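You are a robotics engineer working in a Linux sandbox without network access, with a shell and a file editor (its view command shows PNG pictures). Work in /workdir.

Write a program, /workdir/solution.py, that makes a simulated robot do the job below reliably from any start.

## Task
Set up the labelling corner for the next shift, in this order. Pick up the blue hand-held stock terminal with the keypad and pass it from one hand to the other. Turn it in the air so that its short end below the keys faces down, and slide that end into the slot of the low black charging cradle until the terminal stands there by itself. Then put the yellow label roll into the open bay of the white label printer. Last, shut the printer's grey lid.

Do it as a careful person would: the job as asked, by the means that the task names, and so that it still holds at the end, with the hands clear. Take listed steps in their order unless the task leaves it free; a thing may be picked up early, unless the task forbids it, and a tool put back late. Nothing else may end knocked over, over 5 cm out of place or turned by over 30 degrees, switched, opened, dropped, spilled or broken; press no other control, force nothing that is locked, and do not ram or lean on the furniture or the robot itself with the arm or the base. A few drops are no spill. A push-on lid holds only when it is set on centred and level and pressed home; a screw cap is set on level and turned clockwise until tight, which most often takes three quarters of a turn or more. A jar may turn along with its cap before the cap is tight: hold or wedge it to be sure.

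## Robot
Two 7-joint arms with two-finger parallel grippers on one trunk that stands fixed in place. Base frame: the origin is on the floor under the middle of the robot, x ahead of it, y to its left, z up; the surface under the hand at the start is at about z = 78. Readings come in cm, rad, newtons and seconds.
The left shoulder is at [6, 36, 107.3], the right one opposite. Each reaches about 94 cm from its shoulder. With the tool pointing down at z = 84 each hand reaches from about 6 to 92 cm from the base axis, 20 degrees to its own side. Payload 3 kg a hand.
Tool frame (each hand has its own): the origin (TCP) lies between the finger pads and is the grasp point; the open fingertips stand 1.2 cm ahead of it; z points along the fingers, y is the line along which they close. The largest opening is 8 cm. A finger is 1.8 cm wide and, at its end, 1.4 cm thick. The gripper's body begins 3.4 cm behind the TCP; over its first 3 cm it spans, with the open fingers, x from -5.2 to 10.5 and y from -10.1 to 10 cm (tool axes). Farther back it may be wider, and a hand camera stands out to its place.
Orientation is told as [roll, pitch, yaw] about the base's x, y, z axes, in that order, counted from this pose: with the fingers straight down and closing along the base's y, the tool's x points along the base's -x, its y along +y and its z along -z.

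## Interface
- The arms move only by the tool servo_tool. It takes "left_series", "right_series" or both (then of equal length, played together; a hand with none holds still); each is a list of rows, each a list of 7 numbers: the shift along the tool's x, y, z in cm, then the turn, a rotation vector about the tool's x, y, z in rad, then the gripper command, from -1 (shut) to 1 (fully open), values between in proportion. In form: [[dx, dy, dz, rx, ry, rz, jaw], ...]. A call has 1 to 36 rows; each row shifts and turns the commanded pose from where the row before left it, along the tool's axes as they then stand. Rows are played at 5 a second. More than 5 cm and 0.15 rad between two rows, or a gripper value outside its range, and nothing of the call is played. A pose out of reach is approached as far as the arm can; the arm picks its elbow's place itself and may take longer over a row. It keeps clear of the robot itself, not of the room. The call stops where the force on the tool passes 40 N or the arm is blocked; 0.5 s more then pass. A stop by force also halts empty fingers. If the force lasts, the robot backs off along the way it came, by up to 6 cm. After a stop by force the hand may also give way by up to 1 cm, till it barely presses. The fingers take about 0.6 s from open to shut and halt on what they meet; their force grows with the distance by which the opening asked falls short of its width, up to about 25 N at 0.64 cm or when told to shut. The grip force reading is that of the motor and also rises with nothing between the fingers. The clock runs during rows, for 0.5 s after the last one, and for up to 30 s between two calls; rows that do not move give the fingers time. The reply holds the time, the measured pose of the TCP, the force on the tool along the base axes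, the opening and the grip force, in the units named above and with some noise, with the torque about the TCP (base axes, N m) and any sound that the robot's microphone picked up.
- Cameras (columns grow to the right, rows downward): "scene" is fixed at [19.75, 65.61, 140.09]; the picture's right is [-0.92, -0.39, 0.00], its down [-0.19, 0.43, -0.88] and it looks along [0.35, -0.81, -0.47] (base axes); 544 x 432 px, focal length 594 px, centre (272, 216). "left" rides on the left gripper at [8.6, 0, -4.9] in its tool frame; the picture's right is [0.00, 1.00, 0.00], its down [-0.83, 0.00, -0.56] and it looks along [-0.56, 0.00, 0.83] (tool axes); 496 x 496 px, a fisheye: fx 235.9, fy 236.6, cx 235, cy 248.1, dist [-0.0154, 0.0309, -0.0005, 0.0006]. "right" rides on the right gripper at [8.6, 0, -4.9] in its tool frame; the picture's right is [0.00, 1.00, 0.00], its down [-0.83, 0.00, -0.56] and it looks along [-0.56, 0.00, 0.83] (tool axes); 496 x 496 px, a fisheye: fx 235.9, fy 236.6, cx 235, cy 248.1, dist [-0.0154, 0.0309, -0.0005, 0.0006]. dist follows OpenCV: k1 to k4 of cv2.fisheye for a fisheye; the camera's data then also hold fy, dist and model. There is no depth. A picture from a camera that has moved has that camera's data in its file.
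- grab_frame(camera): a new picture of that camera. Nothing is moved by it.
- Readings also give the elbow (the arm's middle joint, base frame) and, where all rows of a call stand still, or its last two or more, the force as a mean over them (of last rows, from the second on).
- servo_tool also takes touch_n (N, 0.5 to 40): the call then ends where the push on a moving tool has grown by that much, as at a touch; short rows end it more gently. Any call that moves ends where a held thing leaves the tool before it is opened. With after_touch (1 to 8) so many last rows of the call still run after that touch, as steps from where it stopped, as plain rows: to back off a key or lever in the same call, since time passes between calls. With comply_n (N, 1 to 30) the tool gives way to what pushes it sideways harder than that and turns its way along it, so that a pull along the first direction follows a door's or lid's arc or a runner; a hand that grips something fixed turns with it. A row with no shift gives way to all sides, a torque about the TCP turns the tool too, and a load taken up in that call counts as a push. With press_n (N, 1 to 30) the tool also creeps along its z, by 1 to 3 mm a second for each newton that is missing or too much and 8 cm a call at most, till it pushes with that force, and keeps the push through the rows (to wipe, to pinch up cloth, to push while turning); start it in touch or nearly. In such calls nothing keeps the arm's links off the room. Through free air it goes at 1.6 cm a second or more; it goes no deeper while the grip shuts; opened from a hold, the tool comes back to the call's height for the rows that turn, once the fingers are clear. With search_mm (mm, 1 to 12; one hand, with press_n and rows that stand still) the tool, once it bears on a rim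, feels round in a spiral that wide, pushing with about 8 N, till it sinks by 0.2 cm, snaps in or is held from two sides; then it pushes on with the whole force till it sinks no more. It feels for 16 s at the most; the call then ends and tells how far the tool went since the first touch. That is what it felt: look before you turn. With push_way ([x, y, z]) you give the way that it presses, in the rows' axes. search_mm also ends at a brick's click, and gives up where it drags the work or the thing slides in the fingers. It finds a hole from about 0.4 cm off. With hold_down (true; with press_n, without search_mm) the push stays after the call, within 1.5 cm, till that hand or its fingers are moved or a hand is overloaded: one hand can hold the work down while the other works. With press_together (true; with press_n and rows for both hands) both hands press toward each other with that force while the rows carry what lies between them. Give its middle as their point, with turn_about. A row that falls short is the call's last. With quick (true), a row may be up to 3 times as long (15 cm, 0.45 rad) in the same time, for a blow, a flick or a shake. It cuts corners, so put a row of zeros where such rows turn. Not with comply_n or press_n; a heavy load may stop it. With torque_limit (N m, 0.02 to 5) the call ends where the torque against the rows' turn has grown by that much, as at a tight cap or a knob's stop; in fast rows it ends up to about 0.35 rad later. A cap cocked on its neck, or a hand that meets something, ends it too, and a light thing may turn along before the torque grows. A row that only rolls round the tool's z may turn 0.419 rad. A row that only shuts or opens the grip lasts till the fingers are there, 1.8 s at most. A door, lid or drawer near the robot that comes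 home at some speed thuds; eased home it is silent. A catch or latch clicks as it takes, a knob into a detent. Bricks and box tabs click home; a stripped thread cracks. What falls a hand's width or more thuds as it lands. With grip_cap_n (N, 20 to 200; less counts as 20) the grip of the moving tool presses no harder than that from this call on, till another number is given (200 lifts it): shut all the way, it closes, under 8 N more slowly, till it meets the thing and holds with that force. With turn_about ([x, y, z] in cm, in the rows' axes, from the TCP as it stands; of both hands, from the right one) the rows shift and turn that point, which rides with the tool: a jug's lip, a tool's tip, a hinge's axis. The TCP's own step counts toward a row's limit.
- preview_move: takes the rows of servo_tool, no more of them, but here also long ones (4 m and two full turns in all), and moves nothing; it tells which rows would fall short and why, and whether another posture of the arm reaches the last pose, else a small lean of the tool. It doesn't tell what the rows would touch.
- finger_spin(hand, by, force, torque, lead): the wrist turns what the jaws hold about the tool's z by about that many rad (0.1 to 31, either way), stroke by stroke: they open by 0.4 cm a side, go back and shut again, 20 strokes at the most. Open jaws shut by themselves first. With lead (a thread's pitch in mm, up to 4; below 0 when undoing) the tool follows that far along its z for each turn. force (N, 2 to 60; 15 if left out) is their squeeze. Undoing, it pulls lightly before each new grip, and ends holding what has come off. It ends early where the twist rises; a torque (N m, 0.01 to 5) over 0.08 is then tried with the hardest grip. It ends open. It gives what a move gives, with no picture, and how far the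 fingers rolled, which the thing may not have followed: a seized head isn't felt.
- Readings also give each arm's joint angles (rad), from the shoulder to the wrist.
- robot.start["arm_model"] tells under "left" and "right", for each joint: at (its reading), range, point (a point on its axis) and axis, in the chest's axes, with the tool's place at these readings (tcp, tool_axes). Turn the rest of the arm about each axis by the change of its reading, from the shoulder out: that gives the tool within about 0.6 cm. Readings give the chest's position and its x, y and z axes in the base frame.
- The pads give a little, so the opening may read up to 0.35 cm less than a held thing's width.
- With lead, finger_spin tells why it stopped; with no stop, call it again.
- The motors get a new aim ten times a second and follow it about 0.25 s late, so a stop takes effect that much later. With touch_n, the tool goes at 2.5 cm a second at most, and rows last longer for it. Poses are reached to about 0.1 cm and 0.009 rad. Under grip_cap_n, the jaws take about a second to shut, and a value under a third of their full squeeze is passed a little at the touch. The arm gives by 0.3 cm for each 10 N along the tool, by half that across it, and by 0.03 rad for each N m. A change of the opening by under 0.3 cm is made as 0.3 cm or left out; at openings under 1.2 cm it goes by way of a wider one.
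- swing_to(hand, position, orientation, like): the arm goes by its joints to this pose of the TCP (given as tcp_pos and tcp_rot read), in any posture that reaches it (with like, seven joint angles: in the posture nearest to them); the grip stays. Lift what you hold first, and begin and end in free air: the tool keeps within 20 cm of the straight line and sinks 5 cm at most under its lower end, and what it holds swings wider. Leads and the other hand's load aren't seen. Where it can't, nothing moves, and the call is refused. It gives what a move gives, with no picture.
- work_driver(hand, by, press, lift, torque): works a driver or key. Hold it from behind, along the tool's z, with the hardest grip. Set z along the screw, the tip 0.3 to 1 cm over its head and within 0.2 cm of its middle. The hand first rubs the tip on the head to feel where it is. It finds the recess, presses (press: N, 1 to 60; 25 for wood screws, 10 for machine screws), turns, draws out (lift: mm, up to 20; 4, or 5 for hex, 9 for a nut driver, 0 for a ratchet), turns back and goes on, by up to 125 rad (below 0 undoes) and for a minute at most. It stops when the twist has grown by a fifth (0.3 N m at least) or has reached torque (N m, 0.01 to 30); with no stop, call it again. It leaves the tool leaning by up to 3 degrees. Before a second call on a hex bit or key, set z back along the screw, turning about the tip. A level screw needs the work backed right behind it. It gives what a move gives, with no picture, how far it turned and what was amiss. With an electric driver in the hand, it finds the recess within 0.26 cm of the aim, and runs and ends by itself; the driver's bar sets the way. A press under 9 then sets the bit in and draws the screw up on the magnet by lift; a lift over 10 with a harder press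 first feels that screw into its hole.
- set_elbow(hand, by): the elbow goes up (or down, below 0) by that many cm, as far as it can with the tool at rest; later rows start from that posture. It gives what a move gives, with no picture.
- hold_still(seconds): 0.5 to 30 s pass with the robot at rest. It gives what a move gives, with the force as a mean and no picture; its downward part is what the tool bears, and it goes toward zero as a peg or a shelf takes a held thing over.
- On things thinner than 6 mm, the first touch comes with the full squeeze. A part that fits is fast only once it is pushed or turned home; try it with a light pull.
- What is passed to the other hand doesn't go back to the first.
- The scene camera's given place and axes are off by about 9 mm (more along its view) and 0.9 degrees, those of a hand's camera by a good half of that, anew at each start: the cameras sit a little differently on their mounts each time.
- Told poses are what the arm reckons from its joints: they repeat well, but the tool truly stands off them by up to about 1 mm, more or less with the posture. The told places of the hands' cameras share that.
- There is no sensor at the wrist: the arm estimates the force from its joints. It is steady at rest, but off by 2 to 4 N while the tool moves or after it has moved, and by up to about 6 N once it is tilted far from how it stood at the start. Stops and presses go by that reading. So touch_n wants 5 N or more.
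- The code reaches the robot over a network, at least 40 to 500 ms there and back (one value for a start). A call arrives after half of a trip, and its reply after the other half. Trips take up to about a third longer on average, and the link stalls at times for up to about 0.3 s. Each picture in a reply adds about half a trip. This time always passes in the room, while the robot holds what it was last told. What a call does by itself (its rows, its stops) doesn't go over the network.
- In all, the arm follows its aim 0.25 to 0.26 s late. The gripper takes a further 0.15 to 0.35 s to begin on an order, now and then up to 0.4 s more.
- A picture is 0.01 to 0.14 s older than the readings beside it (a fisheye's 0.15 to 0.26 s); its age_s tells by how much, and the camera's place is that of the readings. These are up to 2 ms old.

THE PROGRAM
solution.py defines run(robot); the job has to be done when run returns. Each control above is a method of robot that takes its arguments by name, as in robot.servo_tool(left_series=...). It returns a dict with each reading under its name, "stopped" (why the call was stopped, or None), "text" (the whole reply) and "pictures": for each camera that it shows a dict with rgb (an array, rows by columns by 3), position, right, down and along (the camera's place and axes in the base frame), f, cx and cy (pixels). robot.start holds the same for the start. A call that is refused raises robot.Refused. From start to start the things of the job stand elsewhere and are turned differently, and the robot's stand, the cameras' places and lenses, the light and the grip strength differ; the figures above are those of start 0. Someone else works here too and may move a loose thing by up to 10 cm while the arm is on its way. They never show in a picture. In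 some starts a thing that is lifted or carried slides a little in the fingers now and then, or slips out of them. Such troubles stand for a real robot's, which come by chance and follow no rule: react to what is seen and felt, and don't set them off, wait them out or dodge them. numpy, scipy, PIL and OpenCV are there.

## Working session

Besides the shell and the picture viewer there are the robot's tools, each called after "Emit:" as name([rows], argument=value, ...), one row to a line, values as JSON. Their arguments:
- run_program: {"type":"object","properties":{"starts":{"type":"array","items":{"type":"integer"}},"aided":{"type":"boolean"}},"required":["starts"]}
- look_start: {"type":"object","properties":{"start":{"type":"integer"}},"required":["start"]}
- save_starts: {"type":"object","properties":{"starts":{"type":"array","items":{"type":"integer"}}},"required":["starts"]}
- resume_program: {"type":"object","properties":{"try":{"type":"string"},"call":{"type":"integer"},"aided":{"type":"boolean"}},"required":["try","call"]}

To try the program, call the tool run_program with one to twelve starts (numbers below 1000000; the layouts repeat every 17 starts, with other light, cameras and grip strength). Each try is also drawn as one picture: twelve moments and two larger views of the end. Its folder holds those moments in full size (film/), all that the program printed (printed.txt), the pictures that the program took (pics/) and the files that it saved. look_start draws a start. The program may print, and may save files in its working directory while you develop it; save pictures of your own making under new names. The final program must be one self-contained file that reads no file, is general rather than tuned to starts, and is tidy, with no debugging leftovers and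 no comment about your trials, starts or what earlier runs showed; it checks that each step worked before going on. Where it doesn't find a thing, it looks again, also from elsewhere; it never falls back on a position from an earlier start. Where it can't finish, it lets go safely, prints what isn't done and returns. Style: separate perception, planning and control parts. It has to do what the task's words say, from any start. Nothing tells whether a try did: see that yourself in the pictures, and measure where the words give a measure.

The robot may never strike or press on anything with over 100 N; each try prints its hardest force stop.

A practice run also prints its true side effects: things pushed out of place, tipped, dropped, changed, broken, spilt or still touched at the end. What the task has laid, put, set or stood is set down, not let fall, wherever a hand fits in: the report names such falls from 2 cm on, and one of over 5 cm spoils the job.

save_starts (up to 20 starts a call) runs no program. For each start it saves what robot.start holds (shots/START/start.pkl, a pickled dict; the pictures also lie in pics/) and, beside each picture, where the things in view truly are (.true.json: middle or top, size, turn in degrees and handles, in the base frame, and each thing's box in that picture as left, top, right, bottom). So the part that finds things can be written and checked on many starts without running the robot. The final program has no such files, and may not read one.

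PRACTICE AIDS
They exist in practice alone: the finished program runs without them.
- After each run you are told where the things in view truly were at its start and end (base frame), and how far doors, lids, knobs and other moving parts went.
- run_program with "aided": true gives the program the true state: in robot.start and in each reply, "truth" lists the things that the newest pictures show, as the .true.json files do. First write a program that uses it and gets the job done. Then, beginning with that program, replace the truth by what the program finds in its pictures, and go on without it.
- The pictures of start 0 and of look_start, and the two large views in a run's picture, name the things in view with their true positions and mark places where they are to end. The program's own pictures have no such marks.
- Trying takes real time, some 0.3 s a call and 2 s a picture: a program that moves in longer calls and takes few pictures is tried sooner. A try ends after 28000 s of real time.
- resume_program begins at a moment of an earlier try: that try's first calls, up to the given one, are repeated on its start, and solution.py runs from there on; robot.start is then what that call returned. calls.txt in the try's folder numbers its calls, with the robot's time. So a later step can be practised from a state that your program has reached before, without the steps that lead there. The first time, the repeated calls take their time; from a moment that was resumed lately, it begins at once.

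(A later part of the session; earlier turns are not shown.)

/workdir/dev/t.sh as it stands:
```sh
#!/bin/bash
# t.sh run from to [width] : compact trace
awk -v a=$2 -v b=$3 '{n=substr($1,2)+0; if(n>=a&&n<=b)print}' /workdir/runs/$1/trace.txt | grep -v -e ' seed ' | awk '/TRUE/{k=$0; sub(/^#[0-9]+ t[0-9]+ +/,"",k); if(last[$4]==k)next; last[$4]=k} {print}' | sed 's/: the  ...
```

Emit:
run_program(starts=[17,18,19,20,21,22,23,24], aided=true)

```text
start 17: the program ran to its end; ended at 239 s after 128 calls; force stops 0; side effects: none; picture: runs/014_start17/film.png
truly, at the start (base frame, cm): stock terminal middle [44.8, 3.0, 79.2], turned -90.0 degrees; charging cradle well top [75.0, 15.0, 79.8], turned -90.0 degrees; label roll middle [49.5, -20.5, 81.1], turned -28.0 degrees; printer roll bay top [69.7, -1.0, 79.4], turned -90.0 degrees; printer lid middle [76.3, -1.0, 92.9], turned to 100.0 degrees (shut 0.0, open 100.0); price checker middle [71.0, -25.0, 88.0], turned -90.0 degrees; price checker power key middle [67.2, -22.2, 81.2], slid to -0.0 (shut 0.0, open 0.2); price checker clear key middle [67.2, -27.8, 81.2], slid to -0.0 (shut 0.0, open 0.2); print key middle [60.2, -5.0, 87.0], slid to -0.0 (shut 0.0, open 0.2); dome cap middle [67.7, -53.5, 91.1], turned -87.0 degrees; kids wash bottle middle [64.5, -49.5, 86.1], turned 88.0 degrees; kids wash bottle middle [60.2, -53.9, 90.8], turned -87.0 degrees; printer power key middle [60.2, 3.0, 87.0], slid to -0.0 (shut 0.0, open 0.2); dome cap middle [57.0, -49.3, 86.1], turned 88.0 degrees; rubber stamp middle [45.0, -30.0, 81.9], turned -90.0 degrees; label printer middle [64.5, -1.0, 82.9], turned -90.0 degrees
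truly, at the end (base frame, cm): stock terminal middle [75.1, 14.9, 87.6], turned -90.0 degrees; label roll middle [69.4, -0.9, 82.5], turned -43.0 degrees; printer lid middle [69.7, -1.0, 87.4], turned to -0.0 degrees (shut 0.0, open 100.0); rubber stamp middle [45.0, -30.0, 81.9], turned -90.0 degrees; dome cap middle [57.0, -49.3, 86.1], turned 88.0 degrees; kids wash bottle middle [60.2, -53.9, 90.8], turned -87.0 degrees; print key middle [60.2, -5.0, 87.0], slid to -0.0 (shut 0.0, open 0.2); price checker middle [71.0, -25.0, 88.0], turned -90.0 degrees; kids wash bottle middle [64.5, -49.5, 86.1], turned 88.0 degrees; dome cap middle [67.7, -53.5, 91.1], turned -87.0 degrees; kids wash bottle middle [61.7, -51.1, 81.2], turned -100.0 degrees; printer power key middle [60.2, 3.0, 87.0], slid to -0.0 (shut 0.0, open 0.2); kids wash bottle middle [59.9, -64.7, 91.4], turned -100.0 degrees
truly, parts that move: printer lid turns from 0 (shut) to 100 (open) degrees: 100 at the start, -0 to 100 on the way, -0 at the end; price checker power key slides from 0 (shut) to 2 (open) mm: -0 at the start, -0 to -0 on the way, -0 at the end; price checker clear key slides from 0 (shut) to 2 (open) mm: -0 at the start, -0 to -0 on the way, -0 at the end; print key slides from 0 (shut) to 2 (open) mm: -0 at the start, -0 to -0 on the way, -0 at the end; printer power key slides from 0 (shut) to 2 (open) mm: -0 at the start, -0 to -0 on the way, -0 at the end; terminal one key slides from 0 (shut) to 2 (open) mm: -0 at the start, -0 to -0 on the way, -0 at the end; terminal four key slides from 0 (shut) to 2 (open) mm: -0 at the start, -0 to -0 on the way, -0 at the end; terminal seven key slides from 0 (shut) to 2 (open) mm: -0 at the start, -0 to -0 on the way, -0 at the end
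Done: the terminal stands in its cradle, the roll is in the printer and the lid is shut.

start 18: the program ran to its end; ended at 269 s after 155 calls; force stops 0; side effects: none; picture: runs/014_start18/film.png
truly, at the start (base frame, cm): stock terminal middle [44.7, 3.0, 79.2], turned -90.0 degrees; charging cradle well top [75.0, 15.0, 79.8], turned -90.0 degrees; label roll middle [37.1, -33.0, 81.1], turned -88.0 degrees; printer roll bay top [69.8, -1.0, 79.4], turned -90.0 degrees; printer lid middle [76.3, -1.0, 92.9], turned to 100.0 degrees (shut 0.0, open 100.0); rubber stamp middle [45.0, -30.0, 81.9], turned -90.0 degrees; dome cap middle [57.0, -49.3, 86.1], turned 88.0 degrees; kids wash bottle middle [60.2, -53.9, 90.8], turned -87.0 degrees; price checker middle [71.0, -25.0, 88.0], turned -90.0 degrees; price checker clear key middle [67.2, -27.8, 81.2], slid to -0.0 (shut 0.0, open 0.2); dome cap middle [67.7, -53.5, 91.1], turned -87.0 degrees; kids wash bottle middle [64.5, -49.5, 86.1], turned 88.0 degrees; price checker power key middle [67.2, -22.2, 81.2], slid to -0.0 (shut 0.0, open 0.2); printer power key middle [60.2, 3.0, 87.0], slid to -0.0 (shut 0.0, open 0.2); print key middle [60.2, -5.0, 87.0], slid to -0.0 (shut 0.0, open 0.2); kids wash bottle middle [61.7, -51.1, 81.2], turned -100.0 degrees
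truly, at the end (base frame, cm): stock terminal middle [75.1, 15.0, 87.6], turned -90.0 degrees; label roll middle [69.3, -0.9, 82.5], turned -104.0 degrees; printer lid middle [69.7, -1.0, 87.4], turned to -0.0 degrees (shut 0.0, open 100.0); rubber stamp middle [45.0, -30.0, 81.9], turned -90.0 degrees; dome cap middle [57.0, -49.3, 86.1], turned 88.0 degrees; kids wash bottle middle [60.2, -53.9, 90.8], turned -87.0 degrees; print key middle [60.3, -5.0, 87.0], slid to -0.0 (shut 0.0, open 0.2); price checker middle [71.0, -25.0, 88.0], turned -90.0 degrees; kids wash bottle middle [64.5, -49.5, 86.1], turned 88.0 degrees; dome cap middle [67.7, -53.5, 91.1], turned -87.0 degrees; kids wash bottle middle [61.7, -51.1, 81.2], turned -100.0 degrees; printer power key middle [60.2, 3.0, 87.0], slid to -0.0 (shut 0.0, open 0.2); kids wash bottle middle [60.0, -64.7, 91.4], turned -100.0 degrees
truly, parts that move: printer lid turns from 0 (shut) to 100 (open) degrees: 100 at the start, -0 to 100 on the way, -0 at the end; price checker clear key slides from 0 (shut) to 2 (open) mm: -0 at the start, -0 to -0 on the way, -0 at the end; price checker power key slides from 0 (shut) to 2 (open) mm: -0 at the start, -0 to -0 on the way, -0 at the end; printer power key slides from 0 (shut) to 2 (open) mm: -0 at the start, -0 to -0 on the way, -0 at the end; print key slides from 0 (shut) to 2 (open) mm: -0 at the start, -0 to -0 on the way, -0 at the end; terminal one key slides from 0 (shut) to 2 (open) mm: -0 at the start, -0 to -0 on the way, -0 at the end; terminal four key slides from 0 (shut) to 2 (open) mm: -0 at the start, -0 to -0 on the way, -0 at the end; terminal seven key slides from 0 (shut) to 2 (open) mm: -0 at the start, -0 to -0 on the way, -0 at the end
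Setback: the terminal slipped out of the right hand; trying again.
Done: the terminal stands in its cradle, the roll is in the printer and the lid is shut.

start 19: the program ran to its end; ended at 362 s after 215 calls; force stops 0; side effects: terminal was dropped, not set down; picture: runs/014_start19/film.png
truly, at the start (base frame, cm): stock terminal middle [44.8, 3.0, 79.2], turned -90.0 degrees; charging cradle well top [75.0, 15.0, 79.8], turned -90.0 degrees; label roll middle [24.7, -9.0, 81.1], turned -15.0 degrees; printer roll bay top [69.7, -1.0, 79.4], turned -90.0 degrees; printer lid middle [76.3, -1.0, 92.9], turned to 100.0 degrees (shut 0.0, open 100.0); price checker middle [71.0, -25.0, 88.0], turned -90.0 degrees; print key middle [60.2, -5.0, 87.0], slid to -0.0 (shut 0.0, open 0.2); printer power key middle [60.2, 3.0, 87.0], slid to -0.0 (shut 0.0, open 0.2); price checker power key middle [67.2, -22.2, 81.2], slid to -0.0 (shut 0.0, open 0.2); terminal one key middle [45.6, 4.8, 80.4], slid to -0.0 (shut 0.0, open 0.2); terminal four key middle [44.1, 4.8, 80.4], slid to -0.0 (shut 0.0, open 0.2); terminal seven key middle [42.6, 4.8, 80.4], slid to -0.0 (shut 0.0, open 0.2); price checker clear key middle [67.2, -27.8, 81.2], slid to -0.0 (shut 0.0, open 0.2); terminal clear key middle [41.1, 4.8, 80.4], slid to -0.0 (shut 0.0, open 0.2); terminal two key middle [45.6, 3.0, 80.4], slid to -0.0 (shut 0.0, open 0.2); terminal five key middle [44.1, 3.0, 80.4], slid to -0.0 (shut 0.0, open 0.2)
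truly, at the end (base frame, cm): charging cradle well top [75.0, 15.0, 79.8], turned -90.0 degrees; label roll middle [24.7, -9.0, 81.1], turned -15.0 degrees; printer lid middle [76.3, -1.0, 92.9], turned to 100.0 degrees (shut 0.0, open 100.0); rubber stamp middle [45.0, -30.0, 81.9], turned -90.0 degrees; dome cap middle [57.0, -49.3, 86.1], turned 88.0 degrees; kids wash bottle middle [60.2, -53.9, 90.8], turned -87.0 degrees; print key middle [60.2, -5.0, 87.0], slid to -0.0 (shut 0.0, open 0.2); price checker middle [71.0, -25.0, 88.0], turned -90.0 degrees; price checker clear key middle [67.2, -27.8, 81.2], slid to -0.0 (shut 0.0, open 0.2); price checker power key middle [67.2, -22.2, 81.2], slid to -0.0 (shut 0.0, open 0.2); kids wash bottle middle [64.5, -49.5, 86.1], turned 88.0 degrees; dome cap middle [67.7, -53.5, 91.1], turned -87.0 degrees; kids wash bottle middle [61.7, -51.1, 81.2], turned -100.0 degrees; printer power key middle [60.2, 3.0, 87.0], slid to -0.0 (shut 0.0, open 0.2); kids wash bottle middle [59.9, -64.7, 91.4], turned -100.0 degrees
truly, parts that move: printer lid turns from 0 (shut) to 100 (open) degrees: 100 at the start, 100 to 100 on the way, 100 at the end; print key slides from 0 (shut) to 2 (open) mm: -0 at the start, -0 to -0 on the way, -0 at the end; printer power key slides from 0 (shut) to 2 (open) mm: -0 at the start, -0 to -0 on the way, -0 at the end; price checker power key slides from 0 (shut) to 2 (open) mm: -0 at the start, -0 to -0 on the way, -0 at the end; terminal one key slides from 0 (shut) to 2 (open) mm: -0 at the start, -0 to -0 on the way, -0 at the end; terminal four key slides from 0 (shut) to 2 (open) mm: -0 at the start, -0 to -0 on the way, -0 at the end; terminal seven key slides from 0 (shut) to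 2 (open) mm: -0 at the start, -0 to -0 on the way, -0 at the end; price checker clear key slides from 0 (shut) to 2 (open) mm: -0 at the start, -0 to -0 on the way, -0 at the end
Setback: the left hand didn't get where it should; trying again.
Setback: the terminal slipped out of the right hand; trying again.
Setback: the terminal slipped out of the right hand; trying again.
Setback: the terminal slipped out of the left hand; trying again.
This grip on the terminal won't do; laying it down to take it anew.
Setback: the terminal slipped out of the left hand; trying again.
Stopped because the terminal isn't to be found where it can be taken or used. Not done: docking the terminal, loading the roll, shutting the lid.

start 20: the program ran to its end; ended at 181 s after 126 calls; force stops 0; side effects: none; picture: runs/014_start20/film.png
truly, at the start (base frame, cm): stock terminal middle [44.8, 3.0, 79.2], turned -90.0 degrees; charging cradle well top [75.0, 15.0, 79.8], turned -90.0 degrees; label roll middle [36.3, -12.1, 81.1], turned -34.0 degrees; printer roll bay top [69.7, -1.0, 79.4], turned -90.0 degrees; printer lid middle [76.3, -1.0, 92.9], turned to 100.0 degrees (shut 0.0, open 100.0); price checker middle [71.0, -25.0, 88.0], turned -90.0 degrees; price checker clear key middle [67.2, -27.8, 81.2], slid to -0.0 (shut 0.0, open 0.2); price checker power key middle [67.2, -22.2, 81.2], slid to -0.0 (shut 0.0, open 0.2); print key middle [60.2, -5.0, 87.0], slid to -0.0 (shut 0.0, open 0.2); dome cap middle [67.7, -53.5, 91.1], turned -87.0 degrees; kids wash bottle middle [60.2, -53.9, 90.8], turned -87.0 degrees; dome cap middle [57.0, -49.3, 86.1], turned 88.0 degrees; kids wash bottle middle [64.5, -49.5, 86.1], turned 88.0 degrees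; rubber stamp middle [45.0, -30.0, 81.9], turned -90.0 degrees; printer power key middle [60.2, 3.0, 87.0], slid to -0.0 (shut 0.0, open 0.2); kids wash bottle middle [61.7, -51.1, 81.2], turned -100.0 degrees
truly, at the end (base frame, cm): stock terminal middle [75.0, 15.0, 87.6], turned -90.0 degrees; label roll middle [69.4, -1.1, 82.5], turned -34.0 degrees; printer lid middle [69.7, -1.0, 87.4], turned to -0.0 degrees (shut 0.0, open 100.0); rubber stamp middle [45.0, -30.0, 81.9], turned -90.0 degrees; dome cap middle [57.0, -49.3, 86.1], turned 88.0 degrees; kids wash bottle middle [60.2, -53.9, 90.8], turned -87.0 degrees; print key middle [60.2, -5.0, 87.0], slid to -0.0 (shut 0.0, open 0.2); price checker middle [71.0, -25.0, 88.0], turned -90.0 degrees; price checker clear key middle [67.2, -27.8, 81.2], slid to -0.0 (shut 0.0, open 0.2); kids wash bottle middle [64.5, -49.5, 86.1], turned 88.0 degrees; dome cap middle [67.7, -53.5, 91.1], turned -87.0 degrees; kids wash bottle middle [61.7, -51.1, 81.2], turned -100.0 degrees; printer power key middle [60.2, 3.0, 87.0], slid to -0.0 (shut 0.0, open 0.2); kids wash bottle middle [59.9, -64.7, 91.4], turned -100.0 degrees
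truly, parts that move: printer lid turns from 0 (shut) to 100 (open) degrees: 100 at the start, -0 to 100 on the way, -0 at the end; price checker clear key slides from 0 (shut) to 2 (open) mm: -0 at the start, -0 to -0 on the way, -0 at the end; price checker power key slides from 0 (shut) to 2 (open) mm: -0 at the start, -0 to -0 on the way, -0 at the end; print key slides from 0 (shut) to 2 (open) mm: -0 at the start, -0 to -0 on the way, -0 at the end; printer power key slides from 0 (shut) to 2 (open) mm: -0 at the start, -0 to -0 on the way, -0 at the end; terminal nine key slides from 0 (shut) to 2 (open) mm: -0 at the start, -0 to -0 on the way, -0 at the end; terminal one key slides from 0 (shut) to 2 (open) mm: -0 at the start, -0 to -0 on the way, -0 at the end; terminal four key slides from 0 (shut) to 2 (open) mm: -0 at the start, -0 to -0 on the way, -0 at the end
Done: the terminal stands in its cradle, the roll is in the printer and the lid is shut.

start 21: the program ran to its end; ended at 367 s after 225 calls; force stops 0; side effects: none; picture: runs/014_start21/film.png
truly, at the start (base frame, cm): stock terminal middle [44.7, 3.0, 79.2], turned -90.0 degrees; charging cradle well top [75.0, 15.0, 79.8], turned -90.0 degrees; label roll middle [28.6, -30.9, 81.1], turned 17.0 degrees; printer roll bay top [69.8, -1.0, 79.4], turned -90.0 degrees; printer lid middle [76.3, -1.0, 92.9], turned to 100.0 degrees (shut 0.0, open 100.0); price checker middle [71.0, -25.0, 88.0], turned -90.0 degrees; kids wash bottle middle [60.2, -53.9, 90.8], turned -87.0 degrees; printer power key middle [60.2, 3.0, 87.0], slid to -0.0 (shut 0.0, open 0.2); dome cap middle [67.7, -53.5, 91.1], turned -87.0 degrees; dome cap middle [57.0, -49.3, 86.1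], turned 88.0 degrees; kids wash bottle middle [64.5, -49.5, 86.1], turned 88.0 degrees; price checker clear key middle [67.2, -27.8, 81.2], slid to -0.0 (shut 0.0, open 0.2); price checker power key middle [67.2, -22.2, 81.2], slid to -0.0 (shut 0.0, open 0.2); terminal one key middle [45.6, 4.8, 80.4], slid to -0.0 (shut 0.0, open 0.2); terminal four key middle [44.1, 4.8, 80.4], slid to -0.0 (shut 0.0, open 0.2); rubber stamp middle [45.0, -30.0, 81.9], turned -90.0 degrees
truly, at the end (base frame, cm): stock terminal middle [74.9, 14.8, 87.6], turned -90.0 degrees; charging cradle well top [75.0, 15.0, 79.8], turned -90.0 degrees; printer lid middle [69.7, -1.0, 87.4], turned to -0.0 degrees (shut 0.0, open 100.0); rubber stamp middle [45.0, -30.0, 81.9], turned -90.0 degrees; dome cap middle [57.0, -49.3, 86.1], turned 88.0 degrees; kids wash bottle middle [60.2, -53.9, 90.8], turned -87.0 degrees; print key middle [60.2, -5.0, 87.0], slid to -0.0 (shut 0.0, open 0.2); price checker middle [71.0, -25.0, 88.0], turned -90.0 degrees; price checker clear key middle [67.2, -27.8, 81.2], slid to -0.0 (shut 0.0, open 0.2); price checker power key middle [67.2, -22.2, 81.2], slid to -0.0 (shut 0.0, open 0.2); kids wash bottle middle [64.5, -49.5, 86.1], turned 88.0 degrees; dome cap middle [67.7, -53.5, 91.1], turned -87.0 degrees; kids wash bottle middle [61.7, -51.1, 81.2], turned -100.0 degrees; terminal one key middle [73.7, 16.6, 88.4], slid to -0.0 (shut 0.0, open 0.2); terminal two key middle [73.7, 14.8, 88.4], slid to -0.0 (shut 0.0, open 0.2); terminal four key middle [73.7, 16.6, 86.9], slid to -0.0 (shut 0.0, open 0.2)
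truly, parts that move: printer lid turns from 0 (shut) to 100 (open) degrees: 100 at the start, -0 to 100 on the way, -0 at the end; printer power key slides from 0 (shut) to 2 (open) mm: -0 at the start, -0 to -0 on the way, -0 at the end; price checker clear key slides from 0 (shut) to 2 (open) mm: -0 at the start, -0 to -0 on the way, -0 at the end; price checker power key slides from 0 (shut) to 2 (open) mm: -0 at the start, -0 to -0 on the way, -0 at the end; terminal one key slides from 0 (shut) to 2 (open) mm: -0 at the start, -0 to -0 on the way, -0 at the end; terminal four key slides from 0 (shut) to 2 (open) mm: -0 at the start, -0 to -0 on the way, -0 at the end; print key slides from 0 (shut) to 2 (open) mm: -0 at the start, -0 to -0 on the way, -0 at the end; terminal seven key slides from 0 (shut) to 2 (open) mm: -0 at the start, -0 to -0 on the way, -0 at the end
Setback: the terminal slipped out of the right hand; trying again.
Setback: the terminal slipped out of the right hand; trying again.
Setback: the terminal slipped out of the left hand; trying again.
This grip on the terminal won't do; laying it down to take it anew.
Done: the terminal stands in its cradle, the roll is in the printer and the lid is shut.

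start 22: the program ran to its end; ended at 244 s after 127 calls; force stops 0; side effects: none; picture: runs/014_start22/film.png
truly, at the start (base frame, cm): stock terminal middle [44.7, 3.0, 79.2], turned -90.0 degrees; charging cradle well top [75.0, 15.0, 79.8], turned -90.0 degrees; label roll middle [29.4, 4.6, 81.1], turned 9.0 degrees; printer roll bay top [69.8, -1.0, 79.4], turned -90.0 degrees; printer lid middle [76.3, -1.0, 92.9], turned to 100.0 degrees (shut 0.0, open 100.0); price checker middle [71.0, -25.0, 88.0], turned -90.0 degrees; printer power key middle [60.2, 3.0, 87.0], slid to -0.0 (shut 0.0, open 0.2); kids wash bottle middle [60.2, -53.9, 90.8], turned -87.0 degrees; dome cap middle [67.7, -53.5, 91.1], turned -87.0 degrees; price checker clear key middle [67.2, -27.8, 81.2], slid to -0.0 (shut 0.0, open 0.2); charging cradle middle [75.0, 15.0, 81.8], turned -90.0 degrees; price checker power key middle [67.2, -22.2, 81.2], slid to -0.0 (shut 0.0, open 0.2); dome cap middle [57.0, -49.3, 86.1], turned 88.0 degrees; print key middle [60.2, -5.0, 87.0], slid to -0.0 (shut 0.0, open 0.2); kids wash bottle middle [64.5, -49.5, 86.1], turned 88.0 degrees; rubber stamp middle [45.0, -30.0, 81.9], turned -90.0 degrees
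truly, at the end (base frame, cm): stock terminal middle [75.0, 15.0, 87.6], turned -90.0 degrees; charging cradle well top [75.0, 15.0, 79.8], turned -90.0 degrees; label roll middle [69.3, -1.1, 82.5], turned 9.0 degrees; printer lid middle [69.7, -1.0, 87.4], turned to -0.0 degrees (shut 0.0, open 100.0); rubber stamp middle [45.0, -30.0, 81.9], turned -90.0 degrees; dome cap middle [57.0, -49.3, 86.1], turned 88.0 degrees; kids wash bottle middle [60.2, -53.9, 90.8], turned -87.0 degrees; print key middle [60.2, -5.0, 87.0], slid to -0.0 (shut 0.0, open 0.2); price checker middle [71.0, -25.0, 88.0], turned -90.0 degrees; price checker clear key middle [67.2, -27.8, 81.2], slid to -0.0 (shut 0.0, open 0.2); kids wash bottle middle [64.5, -49.5, 86.1], turned 88.0 degrees; dome cap middle [67.7, -53.5, 91.1], turned -87.0 degrees; kids wash bottle middle [61.7, -51.1, 81.2], turned -100.0 degrees; printer power key middle [60.2, 3.0, 87.0], slid to -0.0 (shut 0.0, open 0.2); kids wash bottle middle [60.0, -64.7, 91.4], turned -100.0 degrees
truly, parts that move: printer lid turns from 0 (shut) to 100 (open) degrees: 100 at the start, -0 to 100 on the way, -0 at the end; printer power key slides from 0 (shut) to 2 (open) mm: -0 at the start, -0 to -0 on the way, -0 at the end; price checker clear key slides from 0 (shut) to 2 (open) mm: -0 at the start, -0 to -0 on the way, -0 at the end; price checker power key slides from 0 (shut) to 2 (open) mm: -0 at the start, -0 to -0 on the way, -0 at the end; print key slides from 0 (shut) to 2 (open) mm: -0 at the start, -0 to -0 on the way, -0 at the end; terminal one key slides from 0 (shut) to 2 (open) mm: -0 at the start, -0 to -0 on the way, -0 at the end; terminal four key slides from 0 (shut) to 2 (open) mm: -0 at the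 start, -0 to -0 on the way, -0 at the end; terminal seven key slides from 0 (shut) to 2 (open) mm: -0 at the start, -0 to -0 on the way, -0 at the end
Done: the terminal stands in its cradle, the roll is in the printer and the lid is shut.

start 23: the program ran to its end; ended at 330 s after 224 calls; force stops 0; side effects: none; picture: runs/014_start23/film.png
truly, at the start (base frame, cm): stock terminal middle [44.7, 3.0, 79.2], turned -90.0 degrees; charging cradle well top [75.0, 15.0, 79.8], turned -90.0 degrees; label roll middle [25.4, -5.3, 81.1], turned -97.0 degrees; printer roll bay top [69.8, -1.0, 79.4], turned -90.0 degrees; printer lid middle [76.3, -1.0, 92.9], turned to 100.0 degrees (shut 0.0, open 100.0); printer power key middle [60.2, 3.0, 87.0], slid to -0.0 (shut 0.0, open 0.2); price checker middle [71.0, -25.0, 88.0], turned -90.0 degrees; print key middle [60.2, -5.0, 87.0], slid to -0.0 (shut 0.0, open 0.2); kids wash bottle middle [60.2, -53.9, 90.8], turned -87.0 degrees; rubber stamp middle [45.0, -30.0, 81.9], turned -90.0 degrees; dome cap middle [57.0, -49.3, 86.1], turned 88.0 degrees; price checker clear key middle [67.2, -27.8, 81.2], slid to -0.0 (shut 0.0, open 0.2); price checker power key middle [67.2, -22.2, 81.2], slid to -0.0 (shut 0.0, open 0.2); charging cradle middle [75.0, 15.0, 81.8], turned -90.0 degrees; dome cap middle [67.7, -53.5, 91.1], turned -87.0 degrees; kids wash bottle middle [64.5, -49.5, 86.1], turned 88.0 degrees
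truly, at the end (base frame, cm): stock terminal middle [75.1, 15.0, 87.6], turned 90.0 degrees; charging cradle well top [75.0, 15.0, 79.8], turned -90.0 degrees; label roll middle [69.4, -0.8, 82.5], turned -98.0 degrees; printer lid middle [69.7, -1.0, 87.4], turned to -0.0 degrees (shut 0.0, open 100.0); rubber stamp middle [45.0, -30.0, 81.9], turned -90.0 degrees; dome cap middle [57.0, -49.3, 86.1], turned 88.0 degrees; kids wash bottle middle [60.2, -53.9, 90.8], turned -87.0 degrees; print key middle [60.2, -5.0, 87.0], slid to -0.0 (shut 0.0, open 0.2); price checker middle [71.0, -25.0, 88.0], turned -90.0 degrees; price checker clear key middle [67.2, -27.8, 81.2], slid to -0.0 (shut 0.0, open 0.2); price checker power key middle [67.2, -22.2, 81.2], slid to -0.0 (shut 0.0, open 0.2); kids wash bottle middle [64.5, -49.5, 86.1], turned 88.0 degrees; dome cap middle [67.7, -53.5, 91.1], turned -87.0 degrees; kids wash bottle middle [61.7, -51.1, 81.2], turned -100.0 degrees; terminal three key middle [76.3, 16.8, 88.4], slid to -0.0 (shut 0.0, open 0.2); kids wash bottle middle [60.0, -64.7, 91.4], turned -100.0 degrees
truly, parts that move: printer lid turns from 0 (shut) to 100 (open) degrees: 100 at the start, -0 to 100 on the way, -0 at the end; printer power key slides from 0 (shut) to 2 (open) mm: -0 at the start, -0 to -0 on the way, -0 at the end; print key slides from 0 (shut) to 2 (open) mm: -0 at the start, -0 to -0 on the way, -0 at the end; price checker clear key slides from 0 (shut) to 2 (open) mm: -0 at the start, -0 to -0 on the way, -0 at the end; price checker power key slides from 0 (shut) to 2 (open) mm: -0 at the start, -0 to -0 on the way, -0 at the end; terminal one key slides from 0 (shut) to 2 (open) mm: -0 at the start, -0 to -0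 on the way, -0 at the end; terminal four key slides from 0 (shut) to 2 (open) mm: -0 at the start, -0 to -0 on the way, -0 at the end; terminal seven key slides from 0 (shut) to 2 (open) mm: -0 at the start, -0 to -0 on the way, -0 at the end
Setback: the cradle isn't where it was; trying again.
Setback: the terminal slipped out of the left hand; trying again.
Setback: the terminal slipped out of the left hand; trying again.
Done: the terminal stands in its cradle, the roll is in the printer and the lid is shut.

start 24: the program ran to its end; ended at 190 s after 125 calls; force stops 0; side effects: none; picture: runs/014_start24/film.png
truly, at the start (base frame, cm): stock terminal middle [49.7, 3.0, 79.2], turned -90.0 degrees; charging cradle well top [80.0, 15.0, 79.8], turned -90.0 degrees; label roll middle [44.6, -10.3, 81.1], turned -57.0 degrees; printer roll bay top [74.8, -1.0, 79.4], turned -90.0 degrees; printer lid middle [81.3, -1.0, 92.9], turned to 100.0 degrees (shut 0.0, open 100.0); printer power key middle [65.2, 3.0, 87.0], slid to -0.0 (shut 0.0, open 0.2); terminal seven key middle [47.6, 4.8, 80.4], slid to -0.0 (shut 0.0, open 0.2); price checker middle [76.0, -25.0, 88.0], turned -90.0 degrees; terminal four key middle [49.1, 4.8, 80.4], slid to -0.0 (shut 0.0, open 0.2); terminal clear key middle [46.1, 4.8, 80.4], slid to -0.0 (shut 0.0, open 0.2); terminal one key middle [50.6, 4.8, 80.4], slid to -0.0 (shut 0.0, open 0.2); terminal eight key middle [47.6, 3.0, 80.4], slid to -0.0 (shut 0.0, open 0.2); terminal five key middle [49.1, 3.0, 80.4], slid to -0.0 (shut 0.0, open 0.2); terminal zero key middle [46.1, 3.0, 80.4], slid to -0.0 (shut 0.0, open 0.2); terminal two key middle [50.6, 3.0, 80.4], slid to -0.0 (shut 0.0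, open 0.2); terminal nine key middle [47.6, 1.2, 80.4], slid to -0.0 (shut 0.0, open 0.2)
truly, at the end (base frame, cm): stock terminal middle [80.1, 15.0, 87.6], turned -90.0 degrees; label roll middle [74.2, -1.1, 82.5], turned -57.0 degrees; printer lid middle [74.7, -1.0, 87.4], turned to -0.0 degrees (shut 0.0, open 100.0); rubber stamp middle [50.0, -30.0, 81.9], turned -90.0 degrees; dome cap middle [62.0, -49.3, 86.1], turned 88.0 degrees; kids wash bottle middle [65.2, -53.9, 90.8], turned -87.0 degrees; print key middle [65.2, -5.0, 87.0], slid to -0.0 (shut 0.0, open 0.2); price checker clear key middle [72.2, -27.8, 81.2], slid to -0.0 (shut 0.0, open 0.2); price checker power key middle [72.2, -22.2, 81.2], slid to -0.0 (shut 0.0, open 0.2); price checker middle [76.0, -25.0, 88.0], turned -90.0 degrees; kids wash bottle middle [69.5, -49.5, 86.1], turned 88.0 degrees; kids wash bottle middle [66.7, -51.1, 81.2], turned -100.0 degrees
truly, parts that move: printer lid turns from 0 (shut) to 100 (open) degrees: 100 at the start, -0 to 100 on the way, -0 at the end; printer power key slides from 0 (shut) to 2 (open) mm: -0 at the start, -0 to -0 on the way, -0 at the end; terminal seven key slides from 0 (shut) to 2 (open) mm: -0 at the start, -0 to -0 on the way, -0 at the end; terminal four key slides from 0 (shut) to 2 (open) mm: -0 at the start, -0 to -0 on the way, -0 at the end; terminal clear key slides from 0 (shut) to 2 (open) mm: -0 at the start, -0 to -0 on the way, -0 at the end; terminal one key slides from 0 (shut) to 2 (open) mm: -0 at the start, -0 to -0 on the way, -0 at the end; terminal eight key slides from 0 (shut) to 2 (open) mm: -0 at the start, -0 to -0 on the way, -0 at the end; terminal five key slides from 0 (shut) to 2 (open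) mm: -0 at the start, -0 to -0 on the way, -0 at the end
Done: the terminal stands in its cradle, the roll is in the printer and the lid is shut.
```

```bash
cd /workdir; cat > dev/s.sh <<'EOF'
#!/bin/bash
# s.sh run from to [width] : trace without the chatter
/workdir/dev/t.sh $1 $2 $3 ${4:-150} | grep -v -e 'flip?' -e 'preview.* ok$' -e 'docked?' -e propped -e clutter | sed "s/ err \[[-0-9. ]*\] w/ w/; s/{'touch_n': \([0-9]*\).0}/T\1/; s/stock terminal/term/; s/ t[0-9]* / /"
EOF
chmod +x dev/s.sh; dev/t.sh 014_start19 40 62 200 | grep -v -e 'flip?' -e 'label roll' | grep -B8 -A1 "didn't get"; echo; dev/s.sh 014_start19 125 200 | grep -v 'label roll' | tail -62 | head -48
```

```text
#40 t67 TRUE stock terminal [42.0, -4.0, 89.0] 0.00 65
#40 t67 preview left <42.00 0.67 91.18|-65.0 0.0 0> ok
#41 t68 TRUE stock terminal [41.9, -4.0, 89.0] 0.00 65
#42 t68 in hand terminal 1 0.77 [ 0. 0. -0.01 0. 0. 0. ]
#43 t71 TRUE stock terminal [40.9, -4.0, 79.2] 24.00 90
#43 t71 play left 10 <42.01 8.79 95.02|-65.0 -0.1 -0.3> err [0.68 8.66 5.32] w 5.40 F [0.7 2.7 1.5] stopped in row 7 (right hand): the held thing left the tool; the commanded 
#43 t71 PRINT Setback: the left hand didn't get where it should; trying again.
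#44 t72 play left 2 <42.87 20.24 103.20|-44.3 -2.6 -6.3> err [-0.09 0.08 -0.04] w 5.40 F [2. 0.6 0.6] 

#125 TRUE term [47.7, 3.3, 79.2] -52.00 90
#126 play left 8 <44.00 36.00 112.00|0.0 0.0 -20.0> w 0.00 F [ 2. 1.8 -0.3] 
#127 play left 1 <44.00 36.00 112.00|0.0 0.0 -20.0> w 0.00 F [ 0.2 2.5 -1.1] 
#128 play left 8 <58.94 15.10 105.94|0 -17.0 -0.3> w 0.00 F [-1.3 1.2 1.4] 
#130 follow cradle 1 0.95 <74.85 15.06 77.95|0 0 -0.1>
#131 play left 4 <52.00 24.00 108.00|0.0 -8.0 -15.0> w 0.00 F [ 1.6 1.2 -0.3] 
#133 follow cradle 1 0.79 <74.87 15.06 77.95|0 0 -0.2>
#134 play left 4 <52.01 23.97 108.07|0.1 -8.1 -14.9> w 7.99 F [ 1.6 0.4 -0.6] 
#135 play left 6 <46.93 5.76 103.00|0.0 6.0 10.0> w 7.99 F [ 0. 2.4 -0.1] 
#138 play left 3 <50.93 13.76 103.00|0.0 6.0 -10.0> w 7.99 F [0.1 1. 0. ] 
#142 play left 19 <45.68 1.81 89.69|0.0 20.0 -142.0> w 7.99 F [1.9 0. 0.8] 
#144 follow terminal 1 1.00 <47.67 3.22 79.20|0.0 0 38.0>
#145 play left 10 <45.70 1.68 83.20|0 20.0 -142.0> T8 w 7.99 F [0.6 0.4 0.1] 
#147 follow terminal 1 1.00 <47.65 3.22 79.22|0 0 38.0>
#148 play left 6 <45.68 1.69 79.72|0.0 20.0 -142.0> T8 w 7.99 F [-0.1 1.8 1.8] 
#149 play left 4 <45.67 1.57 79.71|-0.1 19.8 -142.2> w 7.40 F [-0.1 1.9 1.7] 
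#150 TRUE term [47.8, 3.2, 79.2] -52.00 90
#150 play left 4 <45.66 1.58 79.71|-0.1 19.8 -142.2> w 6.99 F [-0.5 2.2 1.4] 
#152 in hand terminal 1 1.00 [ 0.08 0. 0.14 0. -0.01 0. ]
#153 TRUE term [47.7, 3.3, 83.6] -52.00 90
#153 play left 3 <45.65 1.59 84.20|-0.2 19.8 -142.2> w 6.99 F [ 0.1 0.5 -3.6] 
#153 PRINT This grip on the terminal won't do; laying it down to take it anew.
#154 TRUE term [47.7, 3.3, 83.7] -52.00 90
#155 TRUE term [37.1, 8.0, 82.1] -89.00 90
#155 play left 11 <34.42 8.00 82.59|0.0 19.5 180.0> w 6.99 F [-0.8 3.1 -1.9] 
#156 TRUE term [37.1, 8.0, 79.2] -89.00 90
#156 play left 16 <34.42 8.00 78.59|0.0 19.5 180.0> T6 w 6.99 F [ 0.6 1.4 -1.6] stopped in row 14 (left hand
#157 play left 4 <34.37 7.95 79.74|-0.2 19.6 180.0> w 7.99 F [-0.1 1.6 0.2] 
#158 play left 5 <34.37 7.95 89.74|-0.2 19.6 180.0> w 7.99 F [ 1.9 -0.1 0.5] 
#161 play left 26 <41.60 8.00 89.70|0 38.0 0> w 7.99 F [-1.2 0.9 0.7] 
#163 follow terminal 1 1.00 <37.12 8.09 79.20|0.0 0 0.5>
#164 play left 10 <41.72 8.13 83.20|0.0 38.0 0.5> T8 w 7.99 F [-0.3 1.5 1.8] 
#166 follow terminal 1 1.00 <37.15 8.07 79.21|0.0 0 0.5>
#167 play left 6 <41.75 8.11 79.71|0.0 38.0 0.5> T8 w 7.99 F [-1.1 1.8 2.5] 
#168 play left 4 <41.74 8.09 79.73|0.2 37.9 0.5> w 7.40 F [-0.4 2.6 1.7] 
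#169 play left 4 <41.74 8.10 79.72|0.1 38.4 0.5> w 6.99 F [-0.6 2.1 1.9] 
#171 in hand terminal 1 1.00 [-0.03 0. 0.01 0. -0.01 0. ]
#172 TRUE term [37.0, 8.1, 83.7] -89.00 90
#172 play left 3 <41.74 8.09 84.22|0.1 38.3 0.5> w 6.99 F [ 3.2 0.3 -1. ] 
#174 TRUE term [53.0, 15.1, 89.9] -90.00 1
#174 play left 16 <52.41 15.13 94.62|0 -51.5 -0.2> w 6.99 F [ 2.1 2.2 -3.9] 
#176 in hand terminal 1 0.97 [-0.01 0. -0.02 0. -0. 0. ]
#177 TRUE term [56.5, 46.6, 26.7] 87.00 146
#177 play left 9 <70.40 15.08 98.64|0 -51.4 -0.2> w 2.00 F [ 1.6 0.9 -1.2] stopped in row 7 (left hand): the held thing lef
#177 PRINT Setback: the terminal slipped out of the left hand; trying again.
#178 TRUE term [49.2, 49.4, 20.0] 64.00 90
#179 TRUE term [48.8, 49.6, 19.9] 61.00 90
#179 play left 2 <61.47 15.14 101.19|0.0 -51.7 0.0> w 0.00 F [ 4.5 2.6 -1.1] thud
```

```bash
cd /workdir; ls; wc -l src/*; cat build.sh; ls runs 2>/dev/null | tail; ls tries 2>/dev/null | tail
```

```text
build.sh
dev
pics
runs
shots
solution.py
src
start0
summ.py
  129 src/a_head.py
  171 src/b_shapes.py
  282 src/c_fit.py
  182 src/d_find.py
  167 src/e_world.py
  279 src/f_plan.py
  141 src/g_hand.py
  418 src/h_job.py
 1769 total
#!/bin/bash
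# build.sh dev [extra] | final
cd /workdir
if [ "$1" = final ]; then cat src/[a-z]_*.py | grep -v '^ *trace(' > solution.py
else cat src/[a-z]_*.py $2 dev/shim.py > solution.py; fi
python -c "import solution" && wc -l solution.py
013_start14
013_start7
014_start17
014_start18
014_start19
014_start20
014_start21
014_start22
014_start23
014_start24
```

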